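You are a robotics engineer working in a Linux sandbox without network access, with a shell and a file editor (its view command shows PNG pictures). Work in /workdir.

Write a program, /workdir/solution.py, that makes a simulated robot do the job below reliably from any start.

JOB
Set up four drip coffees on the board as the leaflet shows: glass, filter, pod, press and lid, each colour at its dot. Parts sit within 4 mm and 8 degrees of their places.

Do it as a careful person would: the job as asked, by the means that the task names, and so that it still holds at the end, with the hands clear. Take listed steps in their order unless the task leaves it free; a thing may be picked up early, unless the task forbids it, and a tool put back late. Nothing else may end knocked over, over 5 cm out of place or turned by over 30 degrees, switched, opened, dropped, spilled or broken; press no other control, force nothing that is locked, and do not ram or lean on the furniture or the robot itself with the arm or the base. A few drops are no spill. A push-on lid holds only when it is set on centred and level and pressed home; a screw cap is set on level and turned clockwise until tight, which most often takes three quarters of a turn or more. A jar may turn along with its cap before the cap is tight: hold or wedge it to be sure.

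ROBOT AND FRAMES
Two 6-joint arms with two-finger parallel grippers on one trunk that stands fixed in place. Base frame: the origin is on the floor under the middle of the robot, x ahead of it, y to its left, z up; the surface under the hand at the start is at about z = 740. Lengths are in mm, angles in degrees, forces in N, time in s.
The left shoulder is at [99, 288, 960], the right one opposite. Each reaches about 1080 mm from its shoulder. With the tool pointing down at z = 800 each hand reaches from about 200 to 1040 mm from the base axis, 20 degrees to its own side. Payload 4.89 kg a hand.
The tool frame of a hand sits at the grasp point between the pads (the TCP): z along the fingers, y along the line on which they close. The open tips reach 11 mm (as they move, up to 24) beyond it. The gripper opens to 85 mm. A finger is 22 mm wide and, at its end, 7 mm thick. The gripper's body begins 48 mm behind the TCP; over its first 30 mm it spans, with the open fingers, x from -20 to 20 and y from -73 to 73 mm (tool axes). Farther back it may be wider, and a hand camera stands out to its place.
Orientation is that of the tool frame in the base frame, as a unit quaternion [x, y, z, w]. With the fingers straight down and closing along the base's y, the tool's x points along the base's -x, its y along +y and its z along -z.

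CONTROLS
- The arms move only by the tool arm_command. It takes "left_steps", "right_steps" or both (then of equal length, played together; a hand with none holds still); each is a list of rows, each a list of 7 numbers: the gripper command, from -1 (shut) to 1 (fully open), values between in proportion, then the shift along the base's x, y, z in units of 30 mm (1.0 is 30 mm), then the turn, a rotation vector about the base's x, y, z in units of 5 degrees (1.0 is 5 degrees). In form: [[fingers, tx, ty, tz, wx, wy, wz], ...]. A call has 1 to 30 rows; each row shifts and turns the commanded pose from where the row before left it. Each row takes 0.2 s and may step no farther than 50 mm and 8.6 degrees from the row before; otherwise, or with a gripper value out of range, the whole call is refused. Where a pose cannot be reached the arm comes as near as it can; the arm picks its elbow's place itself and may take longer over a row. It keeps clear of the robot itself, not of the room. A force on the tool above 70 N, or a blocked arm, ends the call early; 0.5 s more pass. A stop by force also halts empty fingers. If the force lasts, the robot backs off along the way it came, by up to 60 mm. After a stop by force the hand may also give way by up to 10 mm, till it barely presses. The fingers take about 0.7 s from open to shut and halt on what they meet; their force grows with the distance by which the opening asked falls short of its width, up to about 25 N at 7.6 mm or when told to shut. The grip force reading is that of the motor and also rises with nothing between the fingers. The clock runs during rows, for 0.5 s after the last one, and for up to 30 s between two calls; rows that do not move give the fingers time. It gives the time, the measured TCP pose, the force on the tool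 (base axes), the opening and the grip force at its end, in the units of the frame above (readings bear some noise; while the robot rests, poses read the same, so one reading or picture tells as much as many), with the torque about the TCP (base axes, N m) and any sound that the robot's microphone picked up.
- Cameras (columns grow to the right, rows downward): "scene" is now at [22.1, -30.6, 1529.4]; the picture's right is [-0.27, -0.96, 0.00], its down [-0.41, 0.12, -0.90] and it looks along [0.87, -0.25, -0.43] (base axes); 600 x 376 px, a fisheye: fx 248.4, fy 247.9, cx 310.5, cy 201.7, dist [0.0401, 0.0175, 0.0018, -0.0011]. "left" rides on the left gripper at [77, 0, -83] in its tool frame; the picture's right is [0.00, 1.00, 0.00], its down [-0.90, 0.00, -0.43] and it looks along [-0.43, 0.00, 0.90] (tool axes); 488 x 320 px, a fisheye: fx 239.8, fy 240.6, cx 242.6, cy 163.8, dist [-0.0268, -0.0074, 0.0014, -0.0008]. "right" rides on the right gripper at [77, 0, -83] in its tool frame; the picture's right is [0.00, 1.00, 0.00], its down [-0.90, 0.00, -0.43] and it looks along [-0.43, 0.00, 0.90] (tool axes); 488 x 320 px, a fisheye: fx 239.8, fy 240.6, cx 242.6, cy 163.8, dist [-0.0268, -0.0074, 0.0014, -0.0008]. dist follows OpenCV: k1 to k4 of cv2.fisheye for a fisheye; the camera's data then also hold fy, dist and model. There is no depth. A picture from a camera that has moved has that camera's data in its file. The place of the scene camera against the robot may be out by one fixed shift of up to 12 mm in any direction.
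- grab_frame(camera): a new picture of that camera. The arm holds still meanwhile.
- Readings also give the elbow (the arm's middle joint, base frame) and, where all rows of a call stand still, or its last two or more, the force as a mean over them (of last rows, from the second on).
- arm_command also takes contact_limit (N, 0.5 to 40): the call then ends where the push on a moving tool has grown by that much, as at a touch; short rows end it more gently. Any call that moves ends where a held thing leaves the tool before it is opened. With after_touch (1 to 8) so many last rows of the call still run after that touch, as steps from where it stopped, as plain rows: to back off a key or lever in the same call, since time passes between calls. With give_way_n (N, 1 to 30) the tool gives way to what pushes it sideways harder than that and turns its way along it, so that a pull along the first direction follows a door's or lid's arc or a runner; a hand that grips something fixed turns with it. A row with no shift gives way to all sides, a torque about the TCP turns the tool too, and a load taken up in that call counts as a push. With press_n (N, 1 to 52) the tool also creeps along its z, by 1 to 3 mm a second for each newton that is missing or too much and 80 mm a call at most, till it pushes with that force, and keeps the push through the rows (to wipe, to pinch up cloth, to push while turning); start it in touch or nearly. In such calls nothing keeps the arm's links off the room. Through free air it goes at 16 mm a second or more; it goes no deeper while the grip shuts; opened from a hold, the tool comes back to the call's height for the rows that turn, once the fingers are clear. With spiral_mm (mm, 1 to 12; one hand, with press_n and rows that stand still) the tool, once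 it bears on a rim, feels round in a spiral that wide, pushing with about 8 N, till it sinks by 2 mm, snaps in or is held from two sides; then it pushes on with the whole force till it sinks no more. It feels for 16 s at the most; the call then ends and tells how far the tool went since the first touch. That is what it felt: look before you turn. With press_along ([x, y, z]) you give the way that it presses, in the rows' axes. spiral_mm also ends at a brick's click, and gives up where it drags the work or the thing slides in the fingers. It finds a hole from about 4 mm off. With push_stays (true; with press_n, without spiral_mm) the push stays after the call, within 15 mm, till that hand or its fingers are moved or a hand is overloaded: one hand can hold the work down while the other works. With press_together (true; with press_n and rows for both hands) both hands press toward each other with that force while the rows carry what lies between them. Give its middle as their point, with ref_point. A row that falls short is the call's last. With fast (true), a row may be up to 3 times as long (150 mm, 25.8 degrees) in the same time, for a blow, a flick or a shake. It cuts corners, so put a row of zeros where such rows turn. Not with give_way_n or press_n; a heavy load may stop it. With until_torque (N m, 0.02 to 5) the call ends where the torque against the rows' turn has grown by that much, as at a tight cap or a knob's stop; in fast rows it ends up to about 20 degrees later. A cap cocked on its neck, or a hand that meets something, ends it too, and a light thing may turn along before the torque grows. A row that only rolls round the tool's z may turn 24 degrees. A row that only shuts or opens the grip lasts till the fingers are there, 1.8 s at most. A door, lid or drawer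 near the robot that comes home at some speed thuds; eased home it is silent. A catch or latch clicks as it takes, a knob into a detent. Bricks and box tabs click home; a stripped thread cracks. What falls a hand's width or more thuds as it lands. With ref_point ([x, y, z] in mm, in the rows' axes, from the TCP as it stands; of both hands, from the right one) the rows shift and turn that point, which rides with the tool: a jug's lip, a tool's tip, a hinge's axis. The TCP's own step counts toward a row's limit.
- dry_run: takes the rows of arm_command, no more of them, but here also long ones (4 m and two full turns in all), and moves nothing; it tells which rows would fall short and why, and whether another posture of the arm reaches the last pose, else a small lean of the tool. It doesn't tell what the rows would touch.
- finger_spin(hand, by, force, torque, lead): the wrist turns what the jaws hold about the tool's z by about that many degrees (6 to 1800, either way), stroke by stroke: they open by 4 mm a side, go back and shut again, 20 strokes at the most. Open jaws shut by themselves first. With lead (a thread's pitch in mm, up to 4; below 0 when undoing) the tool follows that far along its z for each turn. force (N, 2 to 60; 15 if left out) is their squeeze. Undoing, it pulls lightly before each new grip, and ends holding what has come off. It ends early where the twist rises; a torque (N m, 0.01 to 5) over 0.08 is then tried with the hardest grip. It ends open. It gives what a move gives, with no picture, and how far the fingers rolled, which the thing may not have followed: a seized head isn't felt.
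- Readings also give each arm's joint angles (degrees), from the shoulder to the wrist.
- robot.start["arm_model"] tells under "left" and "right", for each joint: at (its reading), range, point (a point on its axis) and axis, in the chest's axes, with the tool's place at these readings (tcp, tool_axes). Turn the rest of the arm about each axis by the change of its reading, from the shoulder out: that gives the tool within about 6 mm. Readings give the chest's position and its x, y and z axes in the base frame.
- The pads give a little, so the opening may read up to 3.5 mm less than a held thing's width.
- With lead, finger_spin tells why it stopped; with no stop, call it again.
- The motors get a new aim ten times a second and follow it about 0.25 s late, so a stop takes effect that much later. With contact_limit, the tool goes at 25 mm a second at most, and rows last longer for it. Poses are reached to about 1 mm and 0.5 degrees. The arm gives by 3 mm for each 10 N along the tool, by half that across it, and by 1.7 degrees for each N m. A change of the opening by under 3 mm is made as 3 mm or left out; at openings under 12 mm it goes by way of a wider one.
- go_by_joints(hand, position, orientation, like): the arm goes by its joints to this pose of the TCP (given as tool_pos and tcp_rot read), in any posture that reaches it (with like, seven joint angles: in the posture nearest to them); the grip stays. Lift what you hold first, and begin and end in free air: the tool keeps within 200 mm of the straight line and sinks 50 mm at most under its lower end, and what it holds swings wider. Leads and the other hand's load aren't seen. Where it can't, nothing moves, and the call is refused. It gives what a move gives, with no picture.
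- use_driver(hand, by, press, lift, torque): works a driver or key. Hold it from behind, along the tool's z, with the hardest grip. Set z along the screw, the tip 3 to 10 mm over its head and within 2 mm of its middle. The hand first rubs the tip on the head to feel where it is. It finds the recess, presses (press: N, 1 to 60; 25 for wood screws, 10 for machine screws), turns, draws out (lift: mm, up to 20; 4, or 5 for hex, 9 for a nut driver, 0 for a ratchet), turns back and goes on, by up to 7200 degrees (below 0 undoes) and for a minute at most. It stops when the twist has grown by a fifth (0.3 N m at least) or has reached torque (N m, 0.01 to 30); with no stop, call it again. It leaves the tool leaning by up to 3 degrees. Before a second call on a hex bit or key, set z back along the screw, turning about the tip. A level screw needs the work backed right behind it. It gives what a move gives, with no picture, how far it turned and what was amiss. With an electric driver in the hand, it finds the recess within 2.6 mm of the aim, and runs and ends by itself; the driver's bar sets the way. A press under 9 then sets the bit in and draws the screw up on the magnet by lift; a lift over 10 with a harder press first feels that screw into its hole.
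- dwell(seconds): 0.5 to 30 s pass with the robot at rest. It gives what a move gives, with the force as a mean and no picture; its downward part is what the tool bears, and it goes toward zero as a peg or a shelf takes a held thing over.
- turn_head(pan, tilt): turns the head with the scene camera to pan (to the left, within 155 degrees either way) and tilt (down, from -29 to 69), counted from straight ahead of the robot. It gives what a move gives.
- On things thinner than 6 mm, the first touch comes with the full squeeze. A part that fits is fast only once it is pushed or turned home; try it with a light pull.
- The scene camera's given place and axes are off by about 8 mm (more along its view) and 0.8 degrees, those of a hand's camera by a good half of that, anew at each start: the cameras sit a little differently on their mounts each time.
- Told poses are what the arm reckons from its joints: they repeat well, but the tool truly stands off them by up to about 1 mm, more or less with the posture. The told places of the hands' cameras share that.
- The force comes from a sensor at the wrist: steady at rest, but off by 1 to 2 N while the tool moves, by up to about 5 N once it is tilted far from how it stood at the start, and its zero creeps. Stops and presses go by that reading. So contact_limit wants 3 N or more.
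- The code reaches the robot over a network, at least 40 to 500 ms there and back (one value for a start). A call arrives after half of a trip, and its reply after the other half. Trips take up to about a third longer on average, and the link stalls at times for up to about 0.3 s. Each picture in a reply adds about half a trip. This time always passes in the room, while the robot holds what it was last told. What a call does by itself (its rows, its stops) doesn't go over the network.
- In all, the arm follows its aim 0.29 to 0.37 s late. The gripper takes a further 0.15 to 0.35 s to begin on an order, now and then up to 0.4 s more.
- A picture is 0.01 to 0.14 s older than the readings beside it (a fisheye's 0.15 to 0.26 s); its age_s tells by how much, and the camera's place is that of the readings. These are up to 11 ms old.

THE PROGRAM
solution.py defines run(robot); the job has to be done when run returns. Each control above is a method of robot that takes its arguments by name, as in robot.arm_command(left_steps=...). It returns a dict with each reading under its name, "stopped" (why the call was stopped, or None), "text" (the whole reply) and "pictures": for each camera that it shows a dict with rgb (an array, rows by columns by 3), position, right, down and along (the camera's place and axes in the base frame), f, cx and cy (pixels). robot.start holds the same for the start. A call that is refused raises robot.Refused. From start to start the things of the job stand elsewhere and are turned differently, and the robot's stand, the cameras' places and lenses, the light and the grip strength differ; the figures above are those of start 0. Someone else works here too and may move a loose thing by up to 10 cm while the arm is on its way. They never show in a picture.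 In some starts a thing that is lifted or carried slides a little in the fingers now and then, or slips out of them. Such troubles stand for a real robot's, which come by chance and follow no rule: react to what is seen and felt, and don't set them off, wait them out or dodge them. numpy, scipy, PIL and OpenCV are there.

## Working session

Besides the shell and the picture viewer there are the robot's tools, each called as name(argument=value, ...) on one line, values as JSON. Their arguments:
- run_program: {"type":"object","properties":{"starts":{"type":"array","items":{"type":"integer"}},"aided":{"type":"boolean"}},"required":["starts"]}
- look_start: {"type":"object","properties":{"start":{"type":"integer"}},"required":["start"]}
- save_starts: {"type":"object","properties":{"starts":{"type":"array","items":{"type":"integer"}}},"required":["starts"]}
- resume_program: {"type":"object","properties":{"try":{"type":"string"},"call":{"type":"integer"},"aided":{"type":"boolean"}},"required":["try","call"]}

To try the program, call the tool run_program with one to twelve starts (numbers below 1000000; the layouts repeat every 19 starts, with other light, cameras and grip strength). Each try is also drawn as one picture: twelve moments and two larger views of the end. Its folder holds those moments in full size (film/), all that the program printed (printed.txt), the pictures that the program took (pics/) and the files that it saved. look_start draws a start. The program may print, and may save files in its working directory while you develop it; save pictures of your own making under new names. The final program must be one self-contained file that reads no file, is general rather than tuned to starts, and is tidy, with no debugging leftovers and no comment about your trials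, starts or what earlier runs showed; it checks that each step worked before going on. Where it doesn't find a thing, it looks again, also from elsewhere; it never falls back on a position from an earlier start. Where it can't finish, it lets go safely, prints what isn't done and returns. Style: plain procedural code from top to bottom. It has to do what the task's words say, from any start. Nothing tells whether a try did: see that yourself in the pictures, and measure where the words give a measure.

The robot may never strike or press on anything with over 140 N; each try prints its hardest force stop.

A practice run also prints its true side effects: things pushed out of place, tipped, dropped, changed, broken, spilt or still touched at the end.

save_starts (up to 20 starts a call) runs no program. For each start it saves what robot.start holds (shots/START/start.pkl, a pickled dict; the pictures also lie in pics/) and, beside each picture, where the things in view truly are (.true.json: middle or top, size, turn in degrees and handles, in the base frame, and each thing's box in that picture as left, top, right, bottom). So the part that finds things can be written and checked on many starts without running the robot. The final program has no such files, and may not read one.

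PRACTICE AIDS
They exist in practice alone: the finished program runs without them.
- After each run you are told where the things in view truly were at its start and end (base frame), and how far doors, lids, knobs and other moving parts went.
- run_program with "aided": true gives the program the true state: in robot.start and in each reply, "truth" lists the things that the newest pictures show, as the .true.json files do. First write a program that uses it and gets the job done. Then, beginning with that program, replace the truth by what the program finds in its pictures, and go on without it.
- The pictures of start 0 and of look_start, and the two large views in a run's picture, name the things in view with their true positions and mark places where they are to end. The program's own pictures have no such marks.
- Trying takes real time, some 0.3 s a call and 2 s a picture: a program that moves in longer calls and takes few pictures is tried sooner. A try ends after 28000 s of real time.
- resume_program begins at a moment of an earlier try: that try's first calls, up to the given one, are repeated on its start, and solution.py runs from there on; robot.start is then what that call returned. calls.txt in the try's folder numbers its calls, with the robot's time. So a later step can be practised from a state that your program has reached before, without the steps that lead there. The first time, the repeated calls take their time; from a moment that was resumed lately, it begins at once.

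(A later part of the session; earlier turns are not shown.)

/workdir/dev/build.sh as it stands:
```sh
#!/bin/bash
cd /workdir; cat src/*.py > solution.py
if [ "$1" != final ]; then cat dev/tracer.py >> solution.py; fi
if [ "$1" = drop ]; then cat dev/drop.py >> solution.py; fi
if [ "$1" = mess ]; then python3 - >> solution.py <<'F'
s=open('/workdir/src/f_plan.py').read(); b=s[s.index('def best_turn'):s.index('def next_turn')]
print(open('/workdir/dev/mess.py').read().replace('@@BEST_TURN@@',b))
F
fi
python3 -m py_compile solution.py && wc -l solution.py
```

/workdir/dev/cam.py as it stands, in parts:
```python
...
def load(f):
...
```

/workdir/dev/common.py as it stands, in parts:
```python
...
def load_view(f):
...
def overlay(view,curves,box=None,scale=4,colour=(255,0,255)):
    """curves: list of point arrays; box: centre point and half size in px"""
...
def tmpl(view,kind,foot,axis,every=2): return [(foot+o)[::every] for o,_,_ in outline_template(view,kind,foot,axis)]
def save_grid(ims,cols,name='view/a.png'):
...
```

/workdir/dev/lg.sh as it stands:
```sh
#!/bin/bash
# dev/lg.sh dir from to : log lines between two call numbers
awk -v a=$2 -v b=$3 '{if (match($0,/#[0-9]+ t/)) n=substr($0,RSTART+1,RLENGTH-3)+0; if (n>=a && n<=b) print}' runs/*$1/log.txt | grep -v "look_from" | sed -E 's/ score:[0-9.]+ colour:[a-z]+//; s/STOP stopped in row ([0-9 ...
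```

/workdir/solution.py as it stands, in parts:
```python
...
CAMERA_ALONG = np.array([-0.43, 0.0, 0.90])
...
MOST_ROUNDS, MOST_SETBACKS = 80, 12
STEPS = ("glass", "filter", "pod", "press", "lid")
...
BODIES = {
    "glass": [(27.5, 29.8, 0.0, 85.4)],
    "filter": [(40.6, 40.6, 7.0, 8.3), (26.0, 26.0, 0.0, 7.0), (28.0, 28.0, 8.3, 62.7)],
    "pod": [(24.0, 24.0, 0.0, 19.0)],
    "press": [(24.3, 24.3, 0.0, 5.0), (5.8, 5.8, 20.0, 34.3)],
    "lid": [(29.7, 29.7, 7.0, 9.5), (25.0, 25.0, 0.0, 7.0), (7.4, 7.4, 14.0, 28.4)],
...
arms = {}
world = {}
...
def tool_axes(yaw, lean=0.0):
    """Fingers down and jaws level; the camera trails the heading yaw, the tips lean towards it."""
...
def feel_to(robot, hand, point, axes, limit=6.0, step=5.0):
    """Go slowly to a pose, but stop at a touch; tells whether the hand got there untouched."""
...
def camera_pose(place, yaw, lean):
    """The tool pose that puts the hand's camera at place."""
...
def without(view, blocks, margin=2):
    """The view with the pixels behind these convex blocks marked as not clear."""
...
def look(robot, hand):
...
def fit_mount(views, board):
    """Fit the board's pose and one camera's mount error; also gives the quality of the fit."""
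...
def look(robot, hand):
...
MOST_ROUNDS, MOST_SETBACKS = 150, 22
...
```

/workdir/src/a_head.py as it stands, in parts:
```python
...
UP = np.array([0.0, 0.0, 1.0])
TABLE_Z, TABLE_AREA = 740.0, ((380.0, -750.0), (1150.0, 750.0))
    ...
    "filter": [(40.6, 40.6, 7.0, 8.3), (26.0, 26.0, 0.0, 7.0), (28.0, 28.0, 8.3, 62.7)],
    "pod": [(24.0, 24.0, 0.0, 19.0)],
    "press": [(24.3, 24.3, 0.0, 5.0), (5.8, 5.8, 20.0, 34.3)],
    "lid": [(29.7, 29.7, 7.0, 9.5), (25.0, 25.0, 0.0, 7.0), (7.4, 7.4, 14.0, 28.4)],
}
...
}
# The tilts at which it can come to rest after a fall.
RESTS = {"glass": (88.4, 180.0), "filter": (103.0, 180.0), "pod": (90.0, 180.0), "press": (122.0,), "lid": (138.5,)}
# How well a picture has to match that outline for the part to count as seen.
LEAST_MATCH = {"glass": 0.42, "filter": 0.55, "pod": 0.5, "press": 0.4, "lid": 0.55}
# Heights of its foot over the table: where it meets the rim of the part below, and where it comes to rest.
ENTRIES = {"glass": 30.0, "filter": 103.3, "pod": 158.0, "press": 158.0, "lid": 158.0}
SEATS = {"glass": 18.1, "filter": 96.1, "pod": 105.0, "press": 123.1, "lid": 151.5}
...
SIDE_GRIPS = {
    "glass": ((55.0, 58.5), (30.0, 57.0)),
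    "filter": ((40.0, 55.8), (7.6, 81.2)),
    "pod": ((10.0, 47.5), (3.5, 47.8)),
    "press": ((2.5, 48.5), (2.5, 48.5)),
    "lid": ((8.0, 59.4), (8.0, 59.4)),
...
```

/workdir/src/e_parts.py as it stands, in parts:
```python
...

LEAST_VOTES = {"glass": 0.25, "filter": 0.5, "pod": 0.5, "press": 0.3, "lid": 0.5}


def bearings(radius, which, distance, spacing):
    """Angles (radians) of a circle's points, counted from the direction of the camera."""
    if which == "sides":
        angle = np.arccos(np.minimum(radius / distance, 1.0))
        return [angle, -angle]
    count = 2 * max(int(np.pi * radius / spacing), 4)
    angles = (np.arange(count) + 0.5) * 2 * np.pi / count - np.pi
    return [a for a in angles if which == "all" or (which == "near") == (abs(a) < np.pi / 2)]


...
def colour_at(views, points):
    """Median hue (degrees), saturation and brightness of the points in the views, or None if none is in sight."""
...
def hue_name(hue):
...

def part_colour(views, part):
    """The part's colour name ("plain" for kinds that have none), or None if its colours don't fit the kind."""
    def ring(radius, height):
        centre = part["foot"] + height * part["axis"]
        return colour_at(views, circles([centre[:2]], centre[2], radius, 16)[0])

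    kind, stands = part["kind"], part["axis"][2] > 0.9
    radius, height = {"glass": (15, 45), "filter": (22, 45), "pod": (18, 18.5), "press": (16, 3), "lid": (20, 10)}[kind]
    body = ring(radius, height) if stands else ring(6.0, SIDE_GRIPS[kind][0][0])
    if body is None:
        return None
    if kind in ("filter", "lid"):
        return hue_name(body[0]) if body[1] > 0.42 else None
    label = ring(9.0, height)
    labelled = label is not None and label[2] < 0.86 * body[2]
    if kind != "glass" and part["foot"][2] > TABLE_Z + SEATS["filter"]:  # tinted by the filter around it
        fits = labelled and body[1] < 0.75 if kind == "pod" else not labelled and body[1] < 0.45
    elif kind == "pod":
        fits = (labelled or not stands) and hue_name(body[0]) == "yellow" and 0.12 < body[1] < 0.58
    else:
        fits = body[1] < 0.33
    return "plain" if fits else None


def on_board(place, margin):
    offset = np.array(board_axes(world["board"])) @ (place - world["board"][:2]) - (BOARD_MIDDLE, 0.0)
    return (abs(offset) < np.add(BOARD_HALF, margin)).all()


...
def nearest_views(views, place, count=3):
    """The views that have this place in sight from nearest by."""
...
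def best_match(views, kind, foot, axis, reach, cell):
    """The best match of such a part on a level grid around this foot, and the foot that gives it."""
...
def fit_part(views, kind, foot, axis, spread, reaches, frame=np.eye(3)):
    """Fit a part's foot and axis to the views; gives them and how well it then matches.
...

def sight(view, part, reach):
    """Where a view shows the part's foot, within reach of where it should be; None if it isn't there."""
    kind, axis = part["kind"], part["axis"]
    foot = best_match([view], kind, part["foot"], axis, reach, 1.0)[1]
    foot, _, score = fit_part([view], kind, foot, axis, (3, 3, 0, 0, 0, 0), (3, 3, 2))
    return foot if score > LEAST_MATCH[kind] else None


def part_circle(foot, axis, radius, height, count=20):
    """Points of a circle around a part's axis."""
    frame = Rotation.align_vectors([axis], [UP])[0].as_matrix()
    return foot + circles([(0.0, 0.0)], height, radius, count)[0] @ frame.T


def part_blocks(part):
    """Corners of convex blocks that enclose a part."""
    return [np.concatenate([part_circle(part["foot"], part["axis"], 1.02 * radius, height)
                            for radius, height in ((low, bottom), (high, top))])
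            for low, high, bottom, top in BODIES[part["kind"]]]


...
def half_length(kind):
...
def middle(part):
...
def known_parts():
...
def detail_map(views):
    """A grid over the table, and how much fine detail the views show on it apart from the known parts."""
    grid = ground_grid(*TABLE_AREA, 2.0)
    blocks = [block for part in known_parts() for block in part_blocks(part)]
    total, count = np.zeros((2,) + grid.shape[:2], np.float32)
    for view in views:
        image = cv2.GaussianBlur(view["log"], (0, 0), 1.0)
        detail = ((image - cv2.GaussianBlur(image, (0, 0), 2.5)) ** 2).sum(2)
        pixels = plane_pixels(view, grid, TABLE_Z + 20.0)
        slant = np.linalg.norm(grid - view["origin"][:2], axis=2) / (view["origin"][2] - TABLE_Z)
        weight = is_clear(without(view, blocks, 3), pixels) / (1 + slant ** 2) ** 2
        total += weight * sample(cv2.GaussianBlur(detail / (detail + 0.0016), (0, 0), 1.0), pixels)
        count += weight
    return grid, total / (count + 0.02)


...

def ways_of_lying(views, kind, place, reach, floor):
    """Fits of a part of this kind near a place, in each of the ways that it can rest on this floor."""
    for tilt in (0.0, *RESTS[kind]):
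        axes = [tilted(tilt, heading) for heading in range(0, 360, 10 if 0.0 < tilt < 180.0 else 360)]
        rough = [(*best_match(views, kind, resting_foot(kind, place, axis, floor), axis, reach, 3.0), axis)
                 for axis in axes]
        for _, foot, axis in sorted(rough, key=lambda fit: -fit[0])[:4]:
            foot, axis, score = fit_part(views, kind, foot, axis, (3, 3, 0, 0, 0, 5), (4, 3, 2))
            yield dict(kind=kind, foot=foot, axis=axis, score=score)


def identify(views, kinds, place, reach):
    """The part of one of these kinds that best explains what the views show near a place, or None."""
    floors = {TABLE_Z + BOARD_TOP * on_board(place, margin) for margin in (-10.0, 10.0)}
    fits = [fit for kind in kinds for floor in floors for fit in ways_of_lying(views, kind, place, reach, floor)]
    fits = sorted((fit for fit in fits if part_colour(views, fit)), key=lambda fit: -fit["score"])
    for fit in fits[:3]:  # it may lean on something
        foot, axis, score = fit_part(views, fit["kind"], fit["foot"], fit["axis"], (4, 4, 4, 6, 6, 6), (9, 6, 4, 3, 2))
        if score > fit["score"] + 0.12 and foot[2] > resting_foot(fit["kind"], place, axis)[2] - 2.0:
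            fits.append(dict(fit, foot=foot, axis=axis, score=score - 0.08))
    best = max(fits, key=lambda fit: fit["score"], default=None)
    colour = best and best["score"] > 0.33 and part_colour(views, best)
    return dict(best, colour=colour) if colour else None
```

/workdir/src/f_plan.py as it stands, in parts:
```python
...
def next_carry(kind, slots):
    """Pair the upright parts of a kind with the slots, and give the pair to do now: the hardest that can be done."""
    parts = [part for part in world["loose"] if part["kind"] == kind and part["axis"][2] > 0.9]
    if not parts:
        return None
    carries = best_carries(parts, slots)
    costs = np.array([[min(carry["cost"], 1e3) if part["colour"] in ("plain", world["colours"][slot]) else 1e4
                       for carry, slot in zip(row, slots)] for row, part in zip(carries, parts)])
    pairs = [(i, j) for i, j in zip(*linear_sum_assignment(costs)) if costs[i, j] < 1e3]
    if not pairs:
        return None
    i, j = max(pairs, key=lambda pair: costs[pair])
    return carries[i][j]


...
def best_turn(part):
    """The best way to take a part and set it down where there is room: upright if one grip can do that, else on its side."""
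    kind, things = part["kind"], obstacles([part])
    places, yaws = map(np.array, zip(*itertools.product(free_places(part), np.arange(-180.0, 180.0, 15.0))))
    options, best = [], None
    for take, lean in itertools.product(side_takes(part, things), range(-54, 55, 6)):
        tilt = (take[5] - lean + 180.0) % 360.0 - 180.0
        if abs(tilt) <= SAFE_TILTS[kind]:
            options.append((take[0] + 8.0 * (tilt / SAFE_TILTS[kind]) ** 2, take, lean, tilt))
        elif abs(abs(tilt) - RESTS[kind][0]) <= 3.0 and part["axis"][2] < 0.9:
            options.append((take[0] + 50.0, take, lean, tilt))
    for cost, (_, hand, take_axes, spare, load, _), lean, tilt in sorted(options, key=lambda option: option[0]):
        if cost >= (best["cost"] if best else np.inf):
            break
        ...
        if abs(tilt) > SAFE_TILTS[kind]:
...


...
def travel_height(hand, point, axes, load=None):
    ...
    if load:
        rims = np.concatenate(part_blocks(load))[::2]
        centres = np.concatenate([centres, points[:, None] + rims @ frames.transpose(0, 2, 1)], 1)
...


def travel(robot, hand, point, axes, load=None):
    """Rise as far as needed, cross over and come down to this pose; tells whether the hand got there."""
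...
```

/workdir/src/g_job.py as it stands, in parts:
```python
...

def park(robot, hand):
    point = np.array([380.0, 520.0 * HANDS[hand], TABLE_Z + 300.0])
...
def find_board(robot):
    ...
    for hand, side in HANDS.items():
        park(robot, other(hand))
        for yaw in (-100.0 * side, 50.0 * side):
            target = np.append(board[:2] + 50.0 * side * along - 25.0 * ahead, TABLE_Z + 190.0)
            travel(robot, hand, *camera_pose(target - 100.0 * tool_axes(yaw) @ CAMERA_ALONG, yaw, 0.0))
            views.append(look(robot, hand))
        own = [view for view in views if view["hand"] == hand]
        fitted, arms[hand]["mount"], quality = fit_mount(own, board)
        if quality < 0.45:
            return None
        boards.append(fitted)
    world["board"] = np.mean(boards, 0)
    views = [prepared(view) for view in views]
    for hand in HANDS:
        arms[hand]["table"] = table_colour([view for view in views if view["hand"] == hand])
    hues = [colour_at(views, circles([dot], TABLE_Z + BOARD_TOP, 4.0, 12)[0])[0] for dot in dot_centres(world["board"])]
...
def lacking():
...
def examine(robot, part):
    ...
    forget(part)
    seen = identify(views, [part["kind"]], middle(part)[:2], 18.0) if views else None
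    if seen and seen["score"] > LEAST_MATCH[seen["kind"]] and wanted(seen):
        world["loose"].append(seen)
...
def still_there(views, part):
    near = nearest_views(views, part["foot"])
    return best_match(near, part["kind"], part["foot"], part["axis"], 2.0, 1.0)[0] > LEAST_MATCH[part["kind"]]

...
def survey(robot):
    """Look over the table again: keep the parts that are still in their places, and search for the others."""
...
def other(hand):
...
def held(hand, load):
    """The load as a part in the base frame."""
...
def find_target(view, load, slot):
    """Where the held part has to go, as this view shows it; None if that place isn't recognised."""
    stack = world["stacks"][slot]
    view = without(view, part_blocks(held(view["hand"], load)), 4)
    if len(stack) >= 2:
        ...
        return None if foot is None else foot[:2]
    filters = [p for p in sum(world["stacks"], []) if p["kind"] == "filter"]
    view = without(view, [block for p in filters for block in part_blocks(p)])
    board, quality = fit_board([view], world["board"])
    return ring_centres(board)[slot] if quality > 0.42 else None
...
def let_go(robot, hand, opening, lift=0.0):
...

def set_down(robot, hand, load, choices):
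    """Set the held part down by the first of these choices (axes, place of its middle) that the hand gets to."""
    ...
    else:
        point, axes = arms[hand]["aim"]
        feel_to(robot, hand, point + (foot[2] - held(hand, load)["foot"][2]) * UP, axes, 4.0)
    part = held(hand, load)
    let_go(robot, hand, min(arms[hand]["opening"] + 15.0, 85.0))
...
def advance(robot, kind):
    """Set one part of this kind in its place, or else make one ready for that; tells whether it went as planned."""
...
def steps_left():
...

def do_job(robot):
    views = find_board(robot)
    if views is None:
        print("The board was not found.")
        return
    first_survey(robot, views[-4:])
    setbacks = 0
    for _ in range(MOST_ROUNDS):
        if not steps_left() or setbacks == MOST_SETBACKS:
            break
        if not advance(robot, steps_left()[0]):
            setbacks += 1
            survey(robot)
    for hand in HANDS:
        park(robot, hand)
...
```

View /workdir/view/a.png

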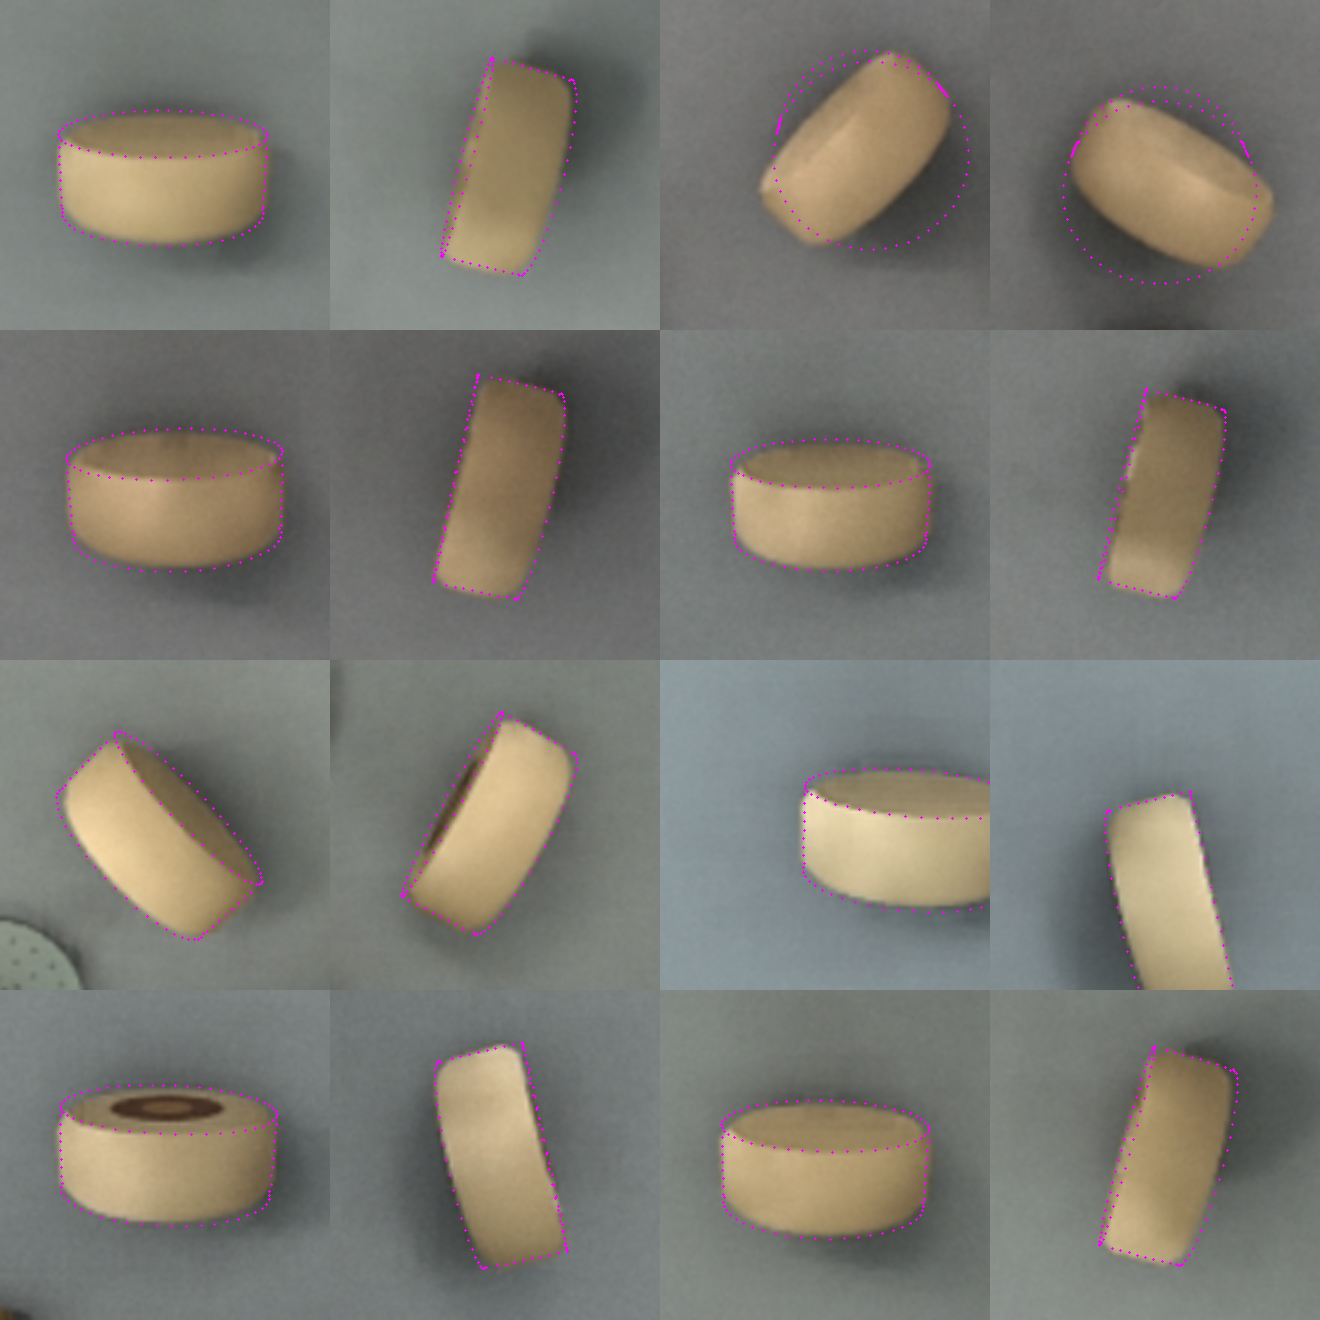

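```bash
cd /workdir && cp -r src src_ctx4 && python3 - <<'E'
import re
def sub(f,a,b,n=1):
    s=open('src/'+f).read(); assert s.count(a)>=1,(f,a); 
    if n==1: assert s.count(a)==1,(f,a,s.count(a))
    open('src/'+f,'w').write(s.replace(a,b))
sub('a_head.py','''"pod": [(24.0, 24.0, 0.0, 19.0)],''','''"pod": [(23.6, 23.6, 0.0, 19.0)],''')
sub('a_head.py','(25.0, 25.0, 0.0, 7.0), (7.4','(24.2, 24.2, 0.0, 7.0), (7.4')
sub('a_head.py','''# The tilts at which it can come to rest after a fall.
RESTS = {"glass": (88.4, 180.0), "filter": (103.0, 180.0), "pod": (90.0, 180.0), "press": (122.0,), "lid": (138.5,)}
# How well a picture has to match that outline for the part to count as seen.
LEAST_MATCH = {"glass": 0.42, "filter": 0.55, "pod": 0.5, "press": 0.4, "lid": 0.55}
''','''# How well a picture has to match that outline, or that of any fallen part, for the part to count as seen.
LEAST_MATCH = {"glass": 0.42, "filter": 0.55, "pod": 0.5, "press": 0.4, "lid": 0.55, "fallen": 0.4}
# The tilts at which it can come to rest after a fall.
RESTS = {"glass": (88.4, 180.0), "filter": (103.0, 180.0), "pod": (90.0, 180.0), "press": (122.0,), "lid": (138.5,)}
''')
s=open('src/e_parts.py').read()
a=s.index('def part_colour'); b=s.index('def on_board')
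s=s[:a]+'''def shows_label(view, part, height):
    """Whether the part's face at this height has a dark middle, as the top of a pod has."""
    label, rim = (colour_at([view], part_circle(part["foot"], part["axis"], radius, height)) for radius in (9.0, 18.0))
    return label is not None and rim is not None and label[2] < 0.86 * rim[2]


def right_way_up(views, pod):
    """Whether the pod's face that is best in sight bears the label if it is the top, and none if it is the bottom."""
    views = nearest_views(views, pod["foot"])
    eyes = np.array([view["origin"] - middle(pod) for view in views])
    facings = eyes @ pod["axis"] / np.linalg.norm(eyes, axis=1)
    best = abs(facings).argmax()
    return shows_label(views[best], pod, 18.5 if facings[best] > 0 else 0.5) == (facings[best] > 0)


def part_colour(views, part):
    """The part's colour name ("plain" for kinds that have none), or None if its colours don't fit the kind."""
    kind = part["kind"]
    radius, height = COLOUR_RINGS[kind] if stands(part) else (6.0, SIDE_GRIPS[kind][0][0])
    body = colour_at(views, part_circle(part["foot"] + height * part["axis"], UP, radius, 0.0))
    if body is None:
        return None
    hue, saturation, _ = body
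    if kind in ("filter", "lid"):
        return hue_name(hue) if saturation > 0.42 else None
    tinted = kind != "glass" and part["foot"][2] > TABLE_Z + SEATS["filter"]  # by the filter around it
    if kind == "pod":
        fits = saturation < 0.75 if tinted else hue_name(hue) == "yellow" and 0.12 < saturation < 0.58
        fits = fits and right_way_up(views, part)
    else:
        fits = saturation < 0.45 and not shows_label(views[0], part, height) if tinted else saturation < 0.33
    return "plain" if fits else None


'''+s[b:]
s=s.replace('''LEAST_VOTES = {"glass": 0.25, "filter": 0.5, "pod": 0.5, "press": 0.3, "lid": 0.5}
''','''LEAST_VOTES = {"glass": 0.25, "filter": 0.5, "pod": 0.5, "press": 0.3, "lid": 0.5}
# The circle (radius, height) on which an upright part shows its colour.
COLOUR_RINGS = {"glass": (15.0, 45.0), "filter": (22.0, 45.0), "pod": (18.0, 18.5), "press": (16.0, 3.0), "lid": (20.0, 10.0)}


def stands(part):
    return part["axis"][2] > 0.9


def least_match(part):
    return LEAST_MATCH[part["kind"] if stands(part) else "fallen"]
''')
a=s.index('def sight('); b=s.index('def part_circle')
s=s[:a]+'''def sight(view, part, reach):
    """Where a view shows the part's foot, within reach of where it should be; None if it isn't there."""
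    kind, axis = part["kind"], part["axis"]
    for swing in (0,) if stands(part) else (4, 4):
        foot = best_match([view], kind, middle(part) - half_length(kind) * axis, axis, reach, 1.0)[1]
        foot, axis, score = fit_part([view], kind, foot, axis, (3, 3, 0, 0, 0, swing), (3, 3, 2))
    return foot + half_length(kind) * (axis - part["axis"]) if score > least_match(part) else None


'''+s[b:]
open('src/e_parts.py','w').write(s)
sub('g_job.py','''seen["score"] > LEAST_MATCH[seen["kind"]] and wanted''','''seen["score"] > least_match(seen) and wanted''')
sub('g_job.py','''2.0, 1.0)[0] > LEAST_MATCH[part["kind"]]''','''2.0, 1.0)[0] > least_match(part)''')
sub('f_plan.py','''part["kind"] == kind and part["axis"][2] > 0.9]''','''part["kind"] == kind and stands(part)]''')
sub('f_plan.py','''<= 3.0 and part["axis"][2] < 0.9:''','''<= 3.0 and not stands(part):''')
E
sed -i 's/<= 3.0 and part\["axis"\]\[2\] < 0.9/<= 3.0 and not stands(part)/' dev/mess.py
cat > dev/t_tk.py <<'E'
exec(open('/workdir/dev/common.py').read())
ims=[]
for a in sys.argv[1:]:
    d,n=a.split(':'); D=load_view(glob.glob('runs/*%s/v%04d.pkl'%(d,int(n)))[0]); v=D['view']; p=D['loc']['part']
    k,ax=p['kind'],p['axis']
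    f2=sight(v,p,7.0)
    print(a,k,p['foot'].round(1),ax.round(2),f2 is not None and (f2-p['foot']).round(1))
    ims.append(overlay(v,tmpl(v,k,f2,ax,1) if f2 is not None else [],(middle(p),70),2))
save_grid(ims,5)
E
python3 dev/t_tk.py 012_start136:{822,854,886,1142,1145} 012_start133:{908,940,1004,1007} 012_start130:735
python3 dev/t_id.py 012_start129:294 012_start130:{222,250,374,424,350} 012_start131:{396,424,534,584,634,684,734} 012_start132:{420,540,637,687,739,787,815} 012_start134:{481,578} 012_start136:{386,484,512,539}
```

```text
012_start136:822 lid [ 810.6 -170.   766.8] [ 0.54 -0.39 -0.75] [ 1.7 -1.5  0. ]
012_start136:854 lid [ 810.6 -169.8  766.8] [ 0.54 -0.38 -0.75] [ 1.8 -1.9  0. ]
012_start136:886 lid [ 810.2 -169.7  766.8] [ 0.57 -0.34 -0.75] [ 2.1 -2.2  0. ]
012_start136:1142 lid [ 810.1 -169.9  766.8] [ 0.56 -0.35 -0.75] [ 2.5 -1.4  0. ]
012_start136:1145 lid [ 812.6 -171.3  766.8] [ 0.56 -0.35 -0.75] [-3.   2.2  0. ]
012_start133:908 lid [ 621.3 -363.   766.8] [-0.61  0.26 -0.75] [-2.6  1.6  0. ]
012_start133:940 lid [ 620.9 -362.9  766.8] [-0.62  0.24 -0.75] [-1.7  1.7  0. ]
012_start133:1004 lid [ 620.1 -363.3  766.8] [-0.6   0.28 -0.75] [-1.7  1.9  0. ]
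012_start133:1007 lid [ 618.7 -362.   766.8] [-0.6   0.28 -0.75] [ 3.4 -1.3  0. ]
012_start130:735 lid [863.2 108.9 766.8] [ 0.03  0.66 -0.75] [-0.7 -0.3  0. ]
012_start129:294 0.5s ('pod', 'plain', [514.0, 262.0, 764.0], 90, 0, np.float64(0.7))
012_start130:222 0.6s ('pod', 'plain', [613.0, 328.0, 764.0], 90, 48, np.float64(0.63))
012_start130:250 0.7s ('pod', 'plain', [613.0, 328.0, 764.0], 90, 48, np.float64(0.62))
012_start130:374 0.6s ('pod', 'plain', [540.0, 391.0, 764.0], 90, 16, np.float64(0.73))
012_start130:424 0.6s ('pod', 'plain', [538.0, 399.0, 764.0], 90, 15, np.float64(0.75))
012_start130:350 1.3s ('pod', 'plain', [546.0, 384.0, 750.0], 179, 0, np.float64(0.92))
012_start131:396 1.1s ('pod', 'plain', [600.0, 13.0, 764.0], 90, -90, np.float64(0.69))
012_start131:424 0.7s ('pod', 'plain', [599.0, 13.0, 764.0], 90, -90, np.float64(0.66))
012_start131:534 0.9s ('pod', 'plain', [601.0, 231.0, 764.0], 90, 0, np.float64(0.71))
012_start131:584 0.9s ('pod', 'plain', [602.0, 230.0, 764.0], 90, 1, np.float64(0.71))
012_start131:634 0.7s ('pod', 'plain', [601.0, 229.0, 764.0], 90, 0, np.float64(0.75))
012_start131:684 0.8s ('pod', 'plain', [602.0, 230.0, 764.0], 90, 1, np.float64(0.73))
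012_start131:734 1.0s ('pod', 'plain', [601.0, 230.0, 764.0], 90, 1, np.float64(0.7))
012_start132:420 0.7s ('pod', 'plain', [502.0, 70.0, 764.0], 90, -76, np.float64(0.74))
012_start132:540 0.8s ('pod', 'plain', [485.0, 56.0, 764.0], 90, -59, np.float64(0.74))
012_start132:637 1.1s ('pod', 'plain', [501.0, 386.0, 764.0], 90, 13, np.float64(0.72))
012_start132:687 0.5s ('pod', 'plain', [501.0, 387.0, 764.0], 90, 15, np.float64(0.73))
012_start132:739 0.6s ('pod', 'plain', [500.0, 388.0, 764.0], 90, 14, np.float64(0.72))
012_start132:787 0.7s ('pod', 'plain', [514.0, 375.0, 764.0], 90, 14, np.float64(0.7))
012_start132:815 0.9s ('pod', 'plain', [514.0, 374.0, 764.0], 90, 13, np.float64(0.71))
012_start134:481 0.8s ('pod', 'plain', [653.0, 144.0, 764.0], 90, 60, np.float64(0.7))
012_start134:578 0.5s ('pod', 'plain', [681.0, 368.0, 764.0], 90, -1, np.float64(0.7))
012_start136:386 0.6s ('pod', 'plain', [575.0, 59.0, 764.0], 90, -75, np.float64(0.77))
012_start136:484 0.6s ('pod', 'plain', [597.0, 161.0, 764.0], 90, 163, np.float64(0.73))
012_start136:512 0.6s ('pod', 'plain', [597.0, 162.0, 764.0], 90, 166, np.float64(0.71))
012_start136:539 0.6s ('pod', 'plain', [522.0, 229.0, 750.0], 0, 0, np.float64(0.97))
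```

```bash
cd /workdir && python3 dev/summ.py runs/012_start133 runs/012_start136 runs/012_start130 runs/012_start131 | fold -w 250 | grep -i "lid" | cut -c1-250 | tail -40; dev/lg.sh 012_start133 860 884 | cut -c1-200
```

```text
  DROP press #626, surv, ex#654:press 122@598,-41 s0.70, T(press -36>36 c21), ex#732:press 0@586,385 s0.58, T(lid 48>-54 c68), ex#774:lid 139@614,-315 s0.87, 
  DROP lid #774, surv, ex#802:lid 139@614,-315 s0.87, T(lid -48>42 c17), ex#882:lid 139@596,-344 s0.58, T(lid -48>42 c17), ex#904:lid 139@621,-363 s0.83, T(lid 42>-48 c18), fail take lid #907, surv, ex#935:lid 139@620,-362 s0.80, T(lid 42>-48 c18), f
ail take lid #939, surv, ex#967:lid 139@619,-363 s0.80, T(lid 42>-48 c18), fail take lid #971, surv, ex#999:lid 139@620,-363 s0.82, T(lid 42
  DROP press #621, surv, ex#649:press 122@550,-46 s0.57, T(press -36>36 c18), ex#691:press 0@509,220 s0.71, T(lid -54>48 c73), ex#735:lid 139@810,-169 s0.86, 
  DROP lid #735, surv, ex#763:lid 139@810,-170 s0.86, T(lid 36>-54 c42), fail take lid #821, surv, ex#849:lid 139@810,-169 s0.86, T(lid 36>-54 c43), fail take lid #853, surv, ex#881:lid 139@810,-169 s0.88, T(lid 36>-54 c47), fail take lid #885, surv,
 ex#913:lid 139@810,-170 s0.87, T(lid 36>-54 c53), fail take lid #917, surv, ex#944:lid 139@810,-169 s0.88, T(lid 36>-54 c44), fail take lid #948, surv, ex#976:lid 139@809,-170 s0.86, T(lid 6>6 c62), fail take lid #980, surv, ex#1008:lid 139@809,-170
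  DROP press #511, surv, ex#539:press 122@537,-62 s0.52, T(press -36>36 c21), ex#600:press 0@538,379 s0.67, T(lid 48>-54 c69), ex#681:lid 139@863,108 s0.94, 
  DROP lid #681, surv, ex#710:lid 139@863,108 s0.91, T(lid -48>42 c24), ex#754:lid 0@761,420 s0.94
    #861 t1605 r n13 at[623.7,-318.0,958.6] o79.1 F[0.9,-1.7,1.2] 
    #862 t1610 r n24 at[623.9,-317.6,840.7] o79.1 F[0.7,-1.2,1.5] G 
  look view863 take lid[623, -318, 755]tilt140
  sight (view863 {kind:lid foot:[614.0,-315.5,766.8] axis:[0.638,-0.180,-0.749]} 7.00) -> [615.3,-315.7,766.8]
    #864 t1611 r n1 at[625.4,-317.6,835.8] o79.1 F[-0.2,-1.4,1.2] 
    #865 t1615 r n15 at[625.5,-317.3,765.4] o79.1 F[1.3,-1.8,1.6] G 
  look view866 take lid[623, -318, 755]tilt140
  sight (view866 {kind:lid foot:[615.3,-315.7,766.8] axis:[0.638,-0.180,-0.749]} 6.00) -> [615.2,-315.3,766.8]
     #867 t1617 r n1 at[625.5,-317.3,765.4] o59.1 F[1.0,-1.8,1.6] 
  holding ( right) -> True
 take  -> {kind:lid foot:[8.0,-0.0,6.8] axis:[-1.0,-0.0,0.008]}
 > set_down ( right {kind:lid foot:[8.0,-0.0,6.8] axis:[-1.0,-0.0,0.008]} ((yl(-15,42.0) [620.0,-350.0]) (yl(-16,-48.0) [624.4,-318.3])))
     #868 t1619 r n4 at[625.7,-317.6,885.2] o59.1 F[0.3,-2.5,1.2] 
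     #869 t1622 r n12 at[611.2,-346.3,885.1] o59.1 F[-0.2,1.4,0.0] 
     #870 t1627 r n20 at[611.1,-346.5,789.1] o59.1 F[-0.3,0.1,-0.5] G 
     #871 t1628 r n1 at[611.2,-347.3,787.1] o59.1 F[0.3,0.6,-0.6] 
     #872 t1631 r n15 at[611.5,-347.5,769.7] o59.1 F[-0.5,0.1,-0.6] G TOUCH
  lower ( right {kind:lid foot:[8.0,-0.0,6.8] axis:[-1.0,-0.0,0.008]} yl(-15,42.0) [609.7,-347.2] 778.71 750.71) -> True
    #873 t1632 r n1 at[611.4,-347.5,769.8] o74.8 F[-0.3,-0.1,-0.3] 
    #874 t1634 r n4 at[611.2,-347.6,839.3] o74.8 F[0.0,0.2,-1.1] 
    #875 t1635 r n1 at[611.2,-347.5,839.6] o85.1 F[0.1,0.3,-1.0] 
 set_down  -> {kind:lid foot:[610.1,-347.2,759.2] axis:[0.725,-0.190,0.661]}
 > examine ( {kind:lid foot:[610.1,-347.2,759.2] axis:[0.725,-0.190,0.661]})
    #876 t1636 r n1 at[610.9,-347.6,862.7] o85.1 F[-0.3,-0.2,-0.6] 
    #877 t1638 r n8 at[647.3,-349.8,862.7] o85.1 F[0.8,-0.4,0.5] 
    #878 t1640 r n4 at[647.2,-350.0,843.4] o85.1 F[-0.2,-0.3,0.3] G 
  look view879 look_closely lid[593, -353, 754]
    #880 t1641 r n1 at[647.0,-349.8,859.9] o85.1 F[0.6,0.0,-0.2] 
    #881 t1644 r n10 at[627.2,-376.0,859.8] o85.1 F[0.6,-0.4,-0.2] 
    #882 t1645 r n4 at[627.5,-375.9,843.2] o85.1 F[0.3,0.1,0.0] G 
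  look view883 look_closely lid[593, -353, 754]
  identify ((view879 view883) (lid) [620.4,-349.9] 18.00) -> {kind:lid foot:[596.9,-344.8,766.8] axis:[0.621,0.230,-0.749]}
 examine  -> True
turn_over  -> True
next_carry (lid (3)) -> None
best_turn ({kind:lid foot:[596.9,-344.8,766.8] axis:[0.621,0.230,-0.749]}) -> {cost:17.50 hand:right part:{kind:lid foot:[596.9,-344.8,766.8] axis:[0.621,0.230,-0.749] score:0.58 colour:red}
> turn_over ( {cost:17.50 hand:right part:{kind:lid foot:[596.9,-344.8,766.8] axis:[0.621,0.230,-0.749]} take:yl(20,-48.0) offset:[9.5,3.5,-1.6] width:59.40 spare:20.00 put:yl(-0,42.0) place
 > take ( right {kind:lid foot:[596.9,-344.8,766.8] axis:[0.621,0.230,-0.749]} yl(20,-48.0) [9.5,3.5,-1.6] 59.40 79.40)
    #884 t1648 r n1 at[627.2,-375.9,862.9] o79.1 F[1.2,-0.7,-0.3] 
```

```bash
cd /workdir && grep -c "find_target.*-> None" runs/*/log.txt | grep -v ":0"; ls runs | sed 's/_start.*//' | uniq -c; ls runs/012_start136 | grep -v pkl; cat start0/pics/*.true.json 2>/dev/null | head -c 1500; ls shots/0 shots/0/pics; python3 - <<'E'
import json,glob
for t in json.load(open(glob.glob('/workdir/shots/0/pics/*scene.true.json')[0])): print(t)
E
```

```text
      1 002
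      1 004
      1 005
     10 006
      4 007
      6 008
     12 009
      4 010
      6 011
      8 012
calls.txt
film
film.png
log.txt
pics
printed.txt
solution.py
texts.txt
shots/0:
pics
start.pkl

shots/0/pics:
000_left.json
000_left.png
000_left.true.json
000_right.json
000_right.png
000_right.true.json
000_scene.json
000_scene.png
000_scene.true.json
time_s
things
```

```bash
cd /workdir && python3 - <<'E'
import json,glob,collections
names=collections.Counter()
for f in glob.glob('/workdir/shots/*/pics/*.true.json'):
    for t in json.load(open(f))['things']: names[t['name']]+=1
print(names)
for t in json.load(open('/workdir/shots/0/pics/000_right.true.json'))['things']: print(str(t)[:200])
E
for d in runs/009* runs/008* runs/007*; do python3 dev/summ.py $d | cut -c1-200; done
```

```text
Counter({'coffee glass': 228, 'drip filter': 171, 'coffee pod': 171, 'filter press': 171, 'filter lid': 171})
{'name': 'coffee glass', 'centre': [882.0, 275.0, 783.0], 'size': [60.0, 58.0, 85.0], 'yaw': 144.0, 'tilt': 0, 'foot_top_z': [740.0, 825.0], 'box': [390, 225, 435, 270]}
{'name': 'drip filter', 'centre': [861.0, -234.0, 771.0], 'size': [82.0, 82.0, 62.0], 'yaw': -81.0, 'tilt': 0, 'foot_top_z': [740.0, 802.0], 'box': [158, 232, 201, 280]}
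{'name': 'coffee pod', 'centre': [843.0, 485.0, 749.0], 'size': [49.0, 49.0, 18.0], 'yaw': -130.0, 'tilt': 0, 'foot_top_z': [740.0, 758.0], 'box': [452, 209, 467, 229]}
{'name': 'filter press', 'centre': [607.0, 85.0, 756.0], 'size': [49.0, 49.0, 33.0], 'yaw': 148.0, 'tilt': 0, 'foot_top_z': [740.0, 773.0], 'box': [353, 104, 382, 137]}
{'name': 'filter lid', 'centre': [613.0, -355.0, 754.0], 'size': [60.0, 60.0, 29.0], 'yaw': -68.0, 'tilt': 0, 'foot_top_z': [740.0, 769.0], 'box': [76, 107, 108, 145]}
{'name': 'coffee glass', 'centre': [870.0, -136.0, 783.0], 'size': [60.0, 58.0, 85.0], 'yaw': -85.0, 'tilt': 0, 'foot_top_z': [740.0, 825.0], 'box': [208, 242, 244, 294]}
{'name': 'drip filter', 'centre': [721.0, 338.0, 771.0], 'size': [82.0, 82.0, 62.0], 'yaw': -80.0, 'tilt': 0, 'foot_top_z': [740.0, 802.0], 'box': [433, 165, 469, 211]}
{'name': 'coffee pod', 'centre': [596.0, 392.0, 749.0], 'size': [49.0, 49.0, 18.0], 'yaw': -109.0, 'tilt': 0, 'foot_top_z': [740.0, 758.0], 'box': [465, 116, 482, 143]}
{'name': 'filter press', 'centre': [604.0, 6.0, 756.0], 'size': [49.0, 49.0, 33.0], 'yaw': -170.0, 'tilt': 0, 'foot_top_z': [740.0, 773.0], 'box': [305, 98, 340, 133]}
{'name': 'filter lid', 'centre': [709.0, -308.0, 754.0], 'size': [60.0, 60.0, 29.0], 'yaw': 175.0, 'tilt': 0, 'foot_top_z': [740.0, 769.0], 'box': [110, 164, 141, 195]}
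{'name': 'coffee glass', 'centre': [973.0, 445.0, 783.0], 'size': [60.0, 58.0, 85.0], 'yaw': 47.0, 'tilt': 0, 'foot_top_z': [740.0, 825.0], 'box': [418, 239, 458, 288]}
{'name': 'drip filter', 'centre': [807.0, -346.0, 771.0], 'size': [82.0, 82.0, 62.0], 'yaw': -96.0, 'tilt': 0, 'foot_top_z': [740.0, 802.0], 'box': [94, 204, 141, 257]}
{'name': 'coffee pod', 'centre': [578.0, 306.0, 749.0], 'size': [49.0, 49.0, 18.0], 'yaw': 110.0, 'tilt': 0, 'foot_top_z': [740.0, 758.0], 'box': [446, 102, 467, 133]}
{'name': 'filter press', 'centre': [595.0, -61.0, 756.0], 'size': [49.0, 49.0, 33.0], 'yaw': -90.0, 'tilt': 0, 'foot_top_z': [740.0, 773.0], 'box': [260, 90, 295, 125]}
{'name': 'filter lid', 'centre': [887.0, 72.0, 754.0], 'size': [60.0, 60.0, 29.0], 'yaw': -180.0, 'tilt': 0, 'foot_top_z': [740.0, 769.0], 'box': [316, 243, 340, 266]}
{'name': 'coffee glass', 'centre': [971.0, -368.0, 783.0], 'size': [60.0, 58.0, 85.0], 'yaw': -93.0, 'tilt': 0, 'foot_top_z': [740.0, 825.0]}
009_start111 END clock 888 cpu 51 stacks [5, 5, 5, 5] lowers 20 | surv
009_start112 END clock 730 cpu 52 stacks [5, 5, 5, 5] lowers 22 | surv
009_start113 END clock 363 cpu 79 stacks [2, 2, 2, 1] lowers 8 | surv, 
  SLIP put filter #134, fail put filter #135, surv, surv
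009_start114 END clock 900 cpu 92 stacks [5, 5, 5, 5] lowers 25 | surv, fail take glass #72, surv, fail put press #334, surv
009_start115 END clock 421 cpu 183 stacks [0, 0, 0, 0] lowers 0 | surv, fail take glass #36, surv, fail take glass #62, surv, fail take glass #88, surv, fail take glass #114, surv, fail take glass #14
009_start116 END clock 730 cpu 73 stacks [5, 5, 5, 5] lowers 21 | surv, fail take glass #74, surv
009_start117 END clock 782 cpu 52 stacks [5, 5, 5, 5] lowers 20 | surv
009_start118 END clock 717 cpu 118 stacks [2, 3, 3, 3] lowers 11 | surv, fail take glass #66, surv, 
  SLIP put filter #129, fail put filter #130, surv, 
  SLIP put pod #250, fail put pod #251, surv, surv
009_start119 END clock 346 cpu 112 stacks [0, 1, 1, 1] lowers 3 | surv, 
  SLIP put glass #73, fail put glass #74, surv, fail take glass #96, surv, surv, fail take glass #155, surv
009_start120 END clock 332 cpu 113 stacks [0, 1, 1, 1] lowers 3 | surv, fail take glass #54, surv, 
  SLIP put glass #116, fail put glass #117, surv, fail take glass #139, surv, fail take glass #161, surv
009_start121 END clock 410 cpu 113 stacks [1, 0, 1, 1] lowers 3 | surv, 
  SLIP put glass #73, fail put glass #74, surv, fail take glass #96, surv, fail take glass #118, surv, fail take glass #140, surv
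009_start122 END clock 830 cpu 52 stacks [5, 5, 5, 5] lowers 20 | surv
008_start105 END clock 762 cpu 64 stacks [5, 5, 5, 5] lowers 20 | surv, fail take filter #155, surv, 
  SLIP put lid #341, surv
008_start106 END clock 674 cpu 48 stacks [5, 5, 5, 5] lowers 20 | surv, fail take glass #53, surv
008_start107 END clock 696 cpu 34 stacks [5, 5, 5, 5] lowers 20 | surv
008_start108 END clock 597 cpu 30 stacks [5, 5, 5, 5] lowers 20 | surv
008_start109 END clock 108 cpu 23 stacks [0, 0, 0, 0] lowers 4 | surv
008_start110 END clock 433 cpu 136 stacks [1, 1, 1, 0] lowers 3 | surv, 
  SLIP put glass #69, surv, fail take glass #90, surv, fail take glass #112, surv, fail take glass #150, surv, fail take glass #172, surv, fail take glass #194, surv, fail take glass #216, surv
007_start105 END clock 118 cpu 24 stacks [0, 0, 0, 0] lowers 4 | surv
007_start106 END clock 146 cpu 45 stacks [0, 0, 0, 0] lowers 4 | surv, fail take glass #31, surv
007_start107 END clock 123 cpu 24 stacks [0, 0, 0, 0] lowers 4 | surv
007_start108 END clock 109 cpu 26 stacks [0, 0, 0, 0] lowers 4 | surv
```

```bash
cd /workdir && python3 - <<'E'
import re
def sub(f,a,b,n=1):
    s=open('src/'+f).read(); assert s.count(a)>=1,(f,a); 
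    if n==1: assert s.count(a)==1,(f,a,s.count(a))
    open('src/'+f,'w').write(s.replace(a,b))
# identify: masks the known parts itself, one reach
sub('e_parts.py','def ways_of_lying(views, kind, place, reach, floor):','def ways_of_lying(views, kind, place, floor):')
sub('e_parts.py','axis, floor), axis, reach, 3.0), axis)','axis, floor), axis, 36.0, 3.0), axis)')
sub('e_parts.py','''def identify(views, kinds, place, reach):
    """The part of one of these kinds that best explains what the views show near a place, or None."""
''','''def identify(views, kinds, place):
    """The part of one of these kinds that best explains what the views show near a place, or None."""
    views = [without(view, blocks_of(known_parts())) for view in views]
''')
sub('e_parts.py','ways_of_lying(views, kind, place, reach, floor)]','ways_of_lying(views, kind, place, floor)]')
sub('e_parts.py','''def part_blocks(part):
    """Corners of convex blocks that enclose a part."""''','''def blocks_of(parts):
    """Corners of convex blocks that enclose these parts."""''')
sub('e_parts.py','''            for low, high, bottom, top in BODIES[part["kind"]]]''','''            for part in parts for low, high, bottom, top in BODIES[part["kind"]]]''')
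sub('e_parts.py','blocks = [block for part in known_parts() for block in part_blocks(part)]','blocks = blocks_of(known_parts())')
sub('f_plan.py','np.concatenate(part_blocks(load))','np.concatenate(blocks_of([load]))')
sub('g_job.py','part_blocks(held(view["hand"], load))','blocks_of([held(view["hand"], load)])')
sub('g_job.py','''    filters = [p for p in sum(world["stacks"], []) if p["kind"] == "filter"]
    view = without(view, [block for p in filters for block in part_blocks(p)])
''','''    view = without(view, blocks_of(part for part in sum(world["stacks"], []) if part["kind"] == "filter"))
''')
sub('g_job.py','''            blocks = [block for part in known_parts() for block in part_blocks(part)]
            part = identify([without(view, blocks) for view in nearest_views(views, place)], lacking(), place, 36.0)
''','''            part = identify(nearest_views(views, place), lacking(), place)
''')
sub('g_job.py','middle(part)[:2], 18.0) if views','middle(part)[:2]) if views')
sub('g_job.py','seen["score"] > least_match(seen) and','seen["score"] > LEAST_MATCH[seen["kind"]] and')
# other hand
sub('g_job.py','other(hand)','other_hand(hand)',0)
s=open('src/g_job.py').read()
blk='''def other_hand(hand):
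    return "left" if hand == "right" else "right"


'''
s=s.replace(blk,''); s=s.replace('def park(robot, hand):',blk+'def park(robot, hand):')
open('src/g_job.py','w').write(s)
sub('g_job.py','''        for yaw in (-100.0 * side, 50.0 * side):
            target = np.append(board[:2] + 50.0 * side * along - 25.0 * ahead, TABLE_Z + 190.0)
            travel(robot, hand, *camera_pose(target - 100.0 * tool_axes(yaw) @ CAMERA_ALONG, yaw, 0.0))
            views.append(look(robot, hand))
        own = [view for view in views if view["hand"] == hand]
        fitted, arms[hand]["mount"], quality = fit_mount(own, board)
        if quality < 0.45:
            return None
        boards.append(fitted)
''','''        target = np.append(board[:2] + 50.0 * side * along - 25.0 * ahead, TABLE_Z + 190.0)
        for yaws in ((-100.0, 50.0), (-60.0, 10.0)):
            for yaw in side * np.array(yaws):
                travel(robot, hand, *camera_pose(target - 100.0 * tool_axes(yaw) @ CAMERA_ALONG, yaw, 0.0))
                views.append(look(robot, hand))
            fitted, arms[hand]["mount"], quality = fit_mount([view for view in views if view["hand"] == hand], board)
            if quality > 0.45:
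                break
        else:
            return None
        boards.append(fitted)
''')
sub('g_job.py','''def set_down(robot''','''def sink(robot, hand):
    """Go straight down till the load touches."""
    point, axes = arms[hand]["aim"]
    feel_to(robot, hand, np.append(point[:2], TABLE_Z + 20.0), axes, 4.0)


def set_down(robot''')
sub('g_job.py','''        point, axes = arms[hand]["aim"]
        feel_to(robot, hand, point + (foot[2] - held(hand, load)["foot"][2]) * UP, axes, 4.0)
''','''        sink(robot, hand)
''')
sub('g_job.py','''        if not steps_left() or setbacks == MOST_SETBACKS:
            break
        if not advance(robot, steps_left()[0]):
            setbacks += 1
            survey(robot)
''','''        went_well = advance(robot, steps_left()[0])
        if not went_well or not steps_left():
            survey(robot)
        setbacks += not went_well
        if not steps_left() or setbacks == MOST_SETBACKS:
            break
''')
sub('g_job.py','''    do_job(robot)
    if steps_left():
        print("Not done:", ", ".join(steps_left()))''','''    try:
        do_job(robot)
    except robot.Refused as refusal:
        print("A call was refused:", refusal)
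        for hand, arm in arms.items():
            if arm["asked"] == 0.0:
                arm["aim"] = arm["at"], arm["axes"]
                sink(robot, hand)
                let_go(robot, hand, min(arm["opening"] + 15.0, 85.0))
    for slot, stack in enumerate(world["stacks"]):
        if len(stack) < len(STEPS):
            print(f"Not done at ring {slot + 1} from the right:", ", ".join(STEPS[len(stack):]))''')
E
sed -i 's/,D\[.loc.\]\[.point.\]\[:2\],18.0)/,D["loc"]["point"][:2])/' dev/t_id.py; grep -n part_blocks dev/*.py src/*.py | cut -c1-80
python3 dev/t_id.py 012_start133:{882,904} 012_start129:294 012_start130:{222,250,374,424,350}; dev/build.sh final; python3 -m pyflakes solution.py; awk 'length>120{print FILENAME": "FNR": "length}' src/*.py
```

```text
dev/t_fall2.py:5:    blocks=[b for p in parts for b in part_blocks(p)]
dev/t_q4.py:17:        v2=without(v,part_blocks(k,*load_pose(v['hand'],load)),4)
dev/t_q4.py:18:        v2=without(v2,[b for p in sum(world['stacks'],[]) if p['k
012_start133:882 1.6s ('lid', 'red', [593.0, -353.0, 754.0], 0, 0, np.float64(0.97))
012_start133:904 1.4s ('lid', 'red', [619.0, -359.0, 754.0], 0, 0, np.float64(0.68))
012_start129:294 0.8s ('pod', 'plain', [521.0, 266.0, 764.0], 90, 0, np.float64(0.5))
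012_start130:222 0.7s None
012_start130:250 0.7s None
012_start130:374 0.7s None
012_start130:424 0.7s None
012_start130:350 0.7s None
1531 solution.py
src/b_motion.py: 20: 121
src/b_motion.py: 48: 122
src/d_board.py: 118: 121
src/e_parts.py: 7: 126
src/e_parts.py: 35: 121
src/e_parts.py: 192: 127
src/f_plan.py: 34: 121
src/f_plan.py: 93: 121
src/f_plan.py: 164: 125
src/f_plan.py: 179: 124
src/f_plan.py: 182: 121
src/f_plan.py: 191: 125
src/g_job.py: 126: 123
python3.13: No module named pyflakes
```

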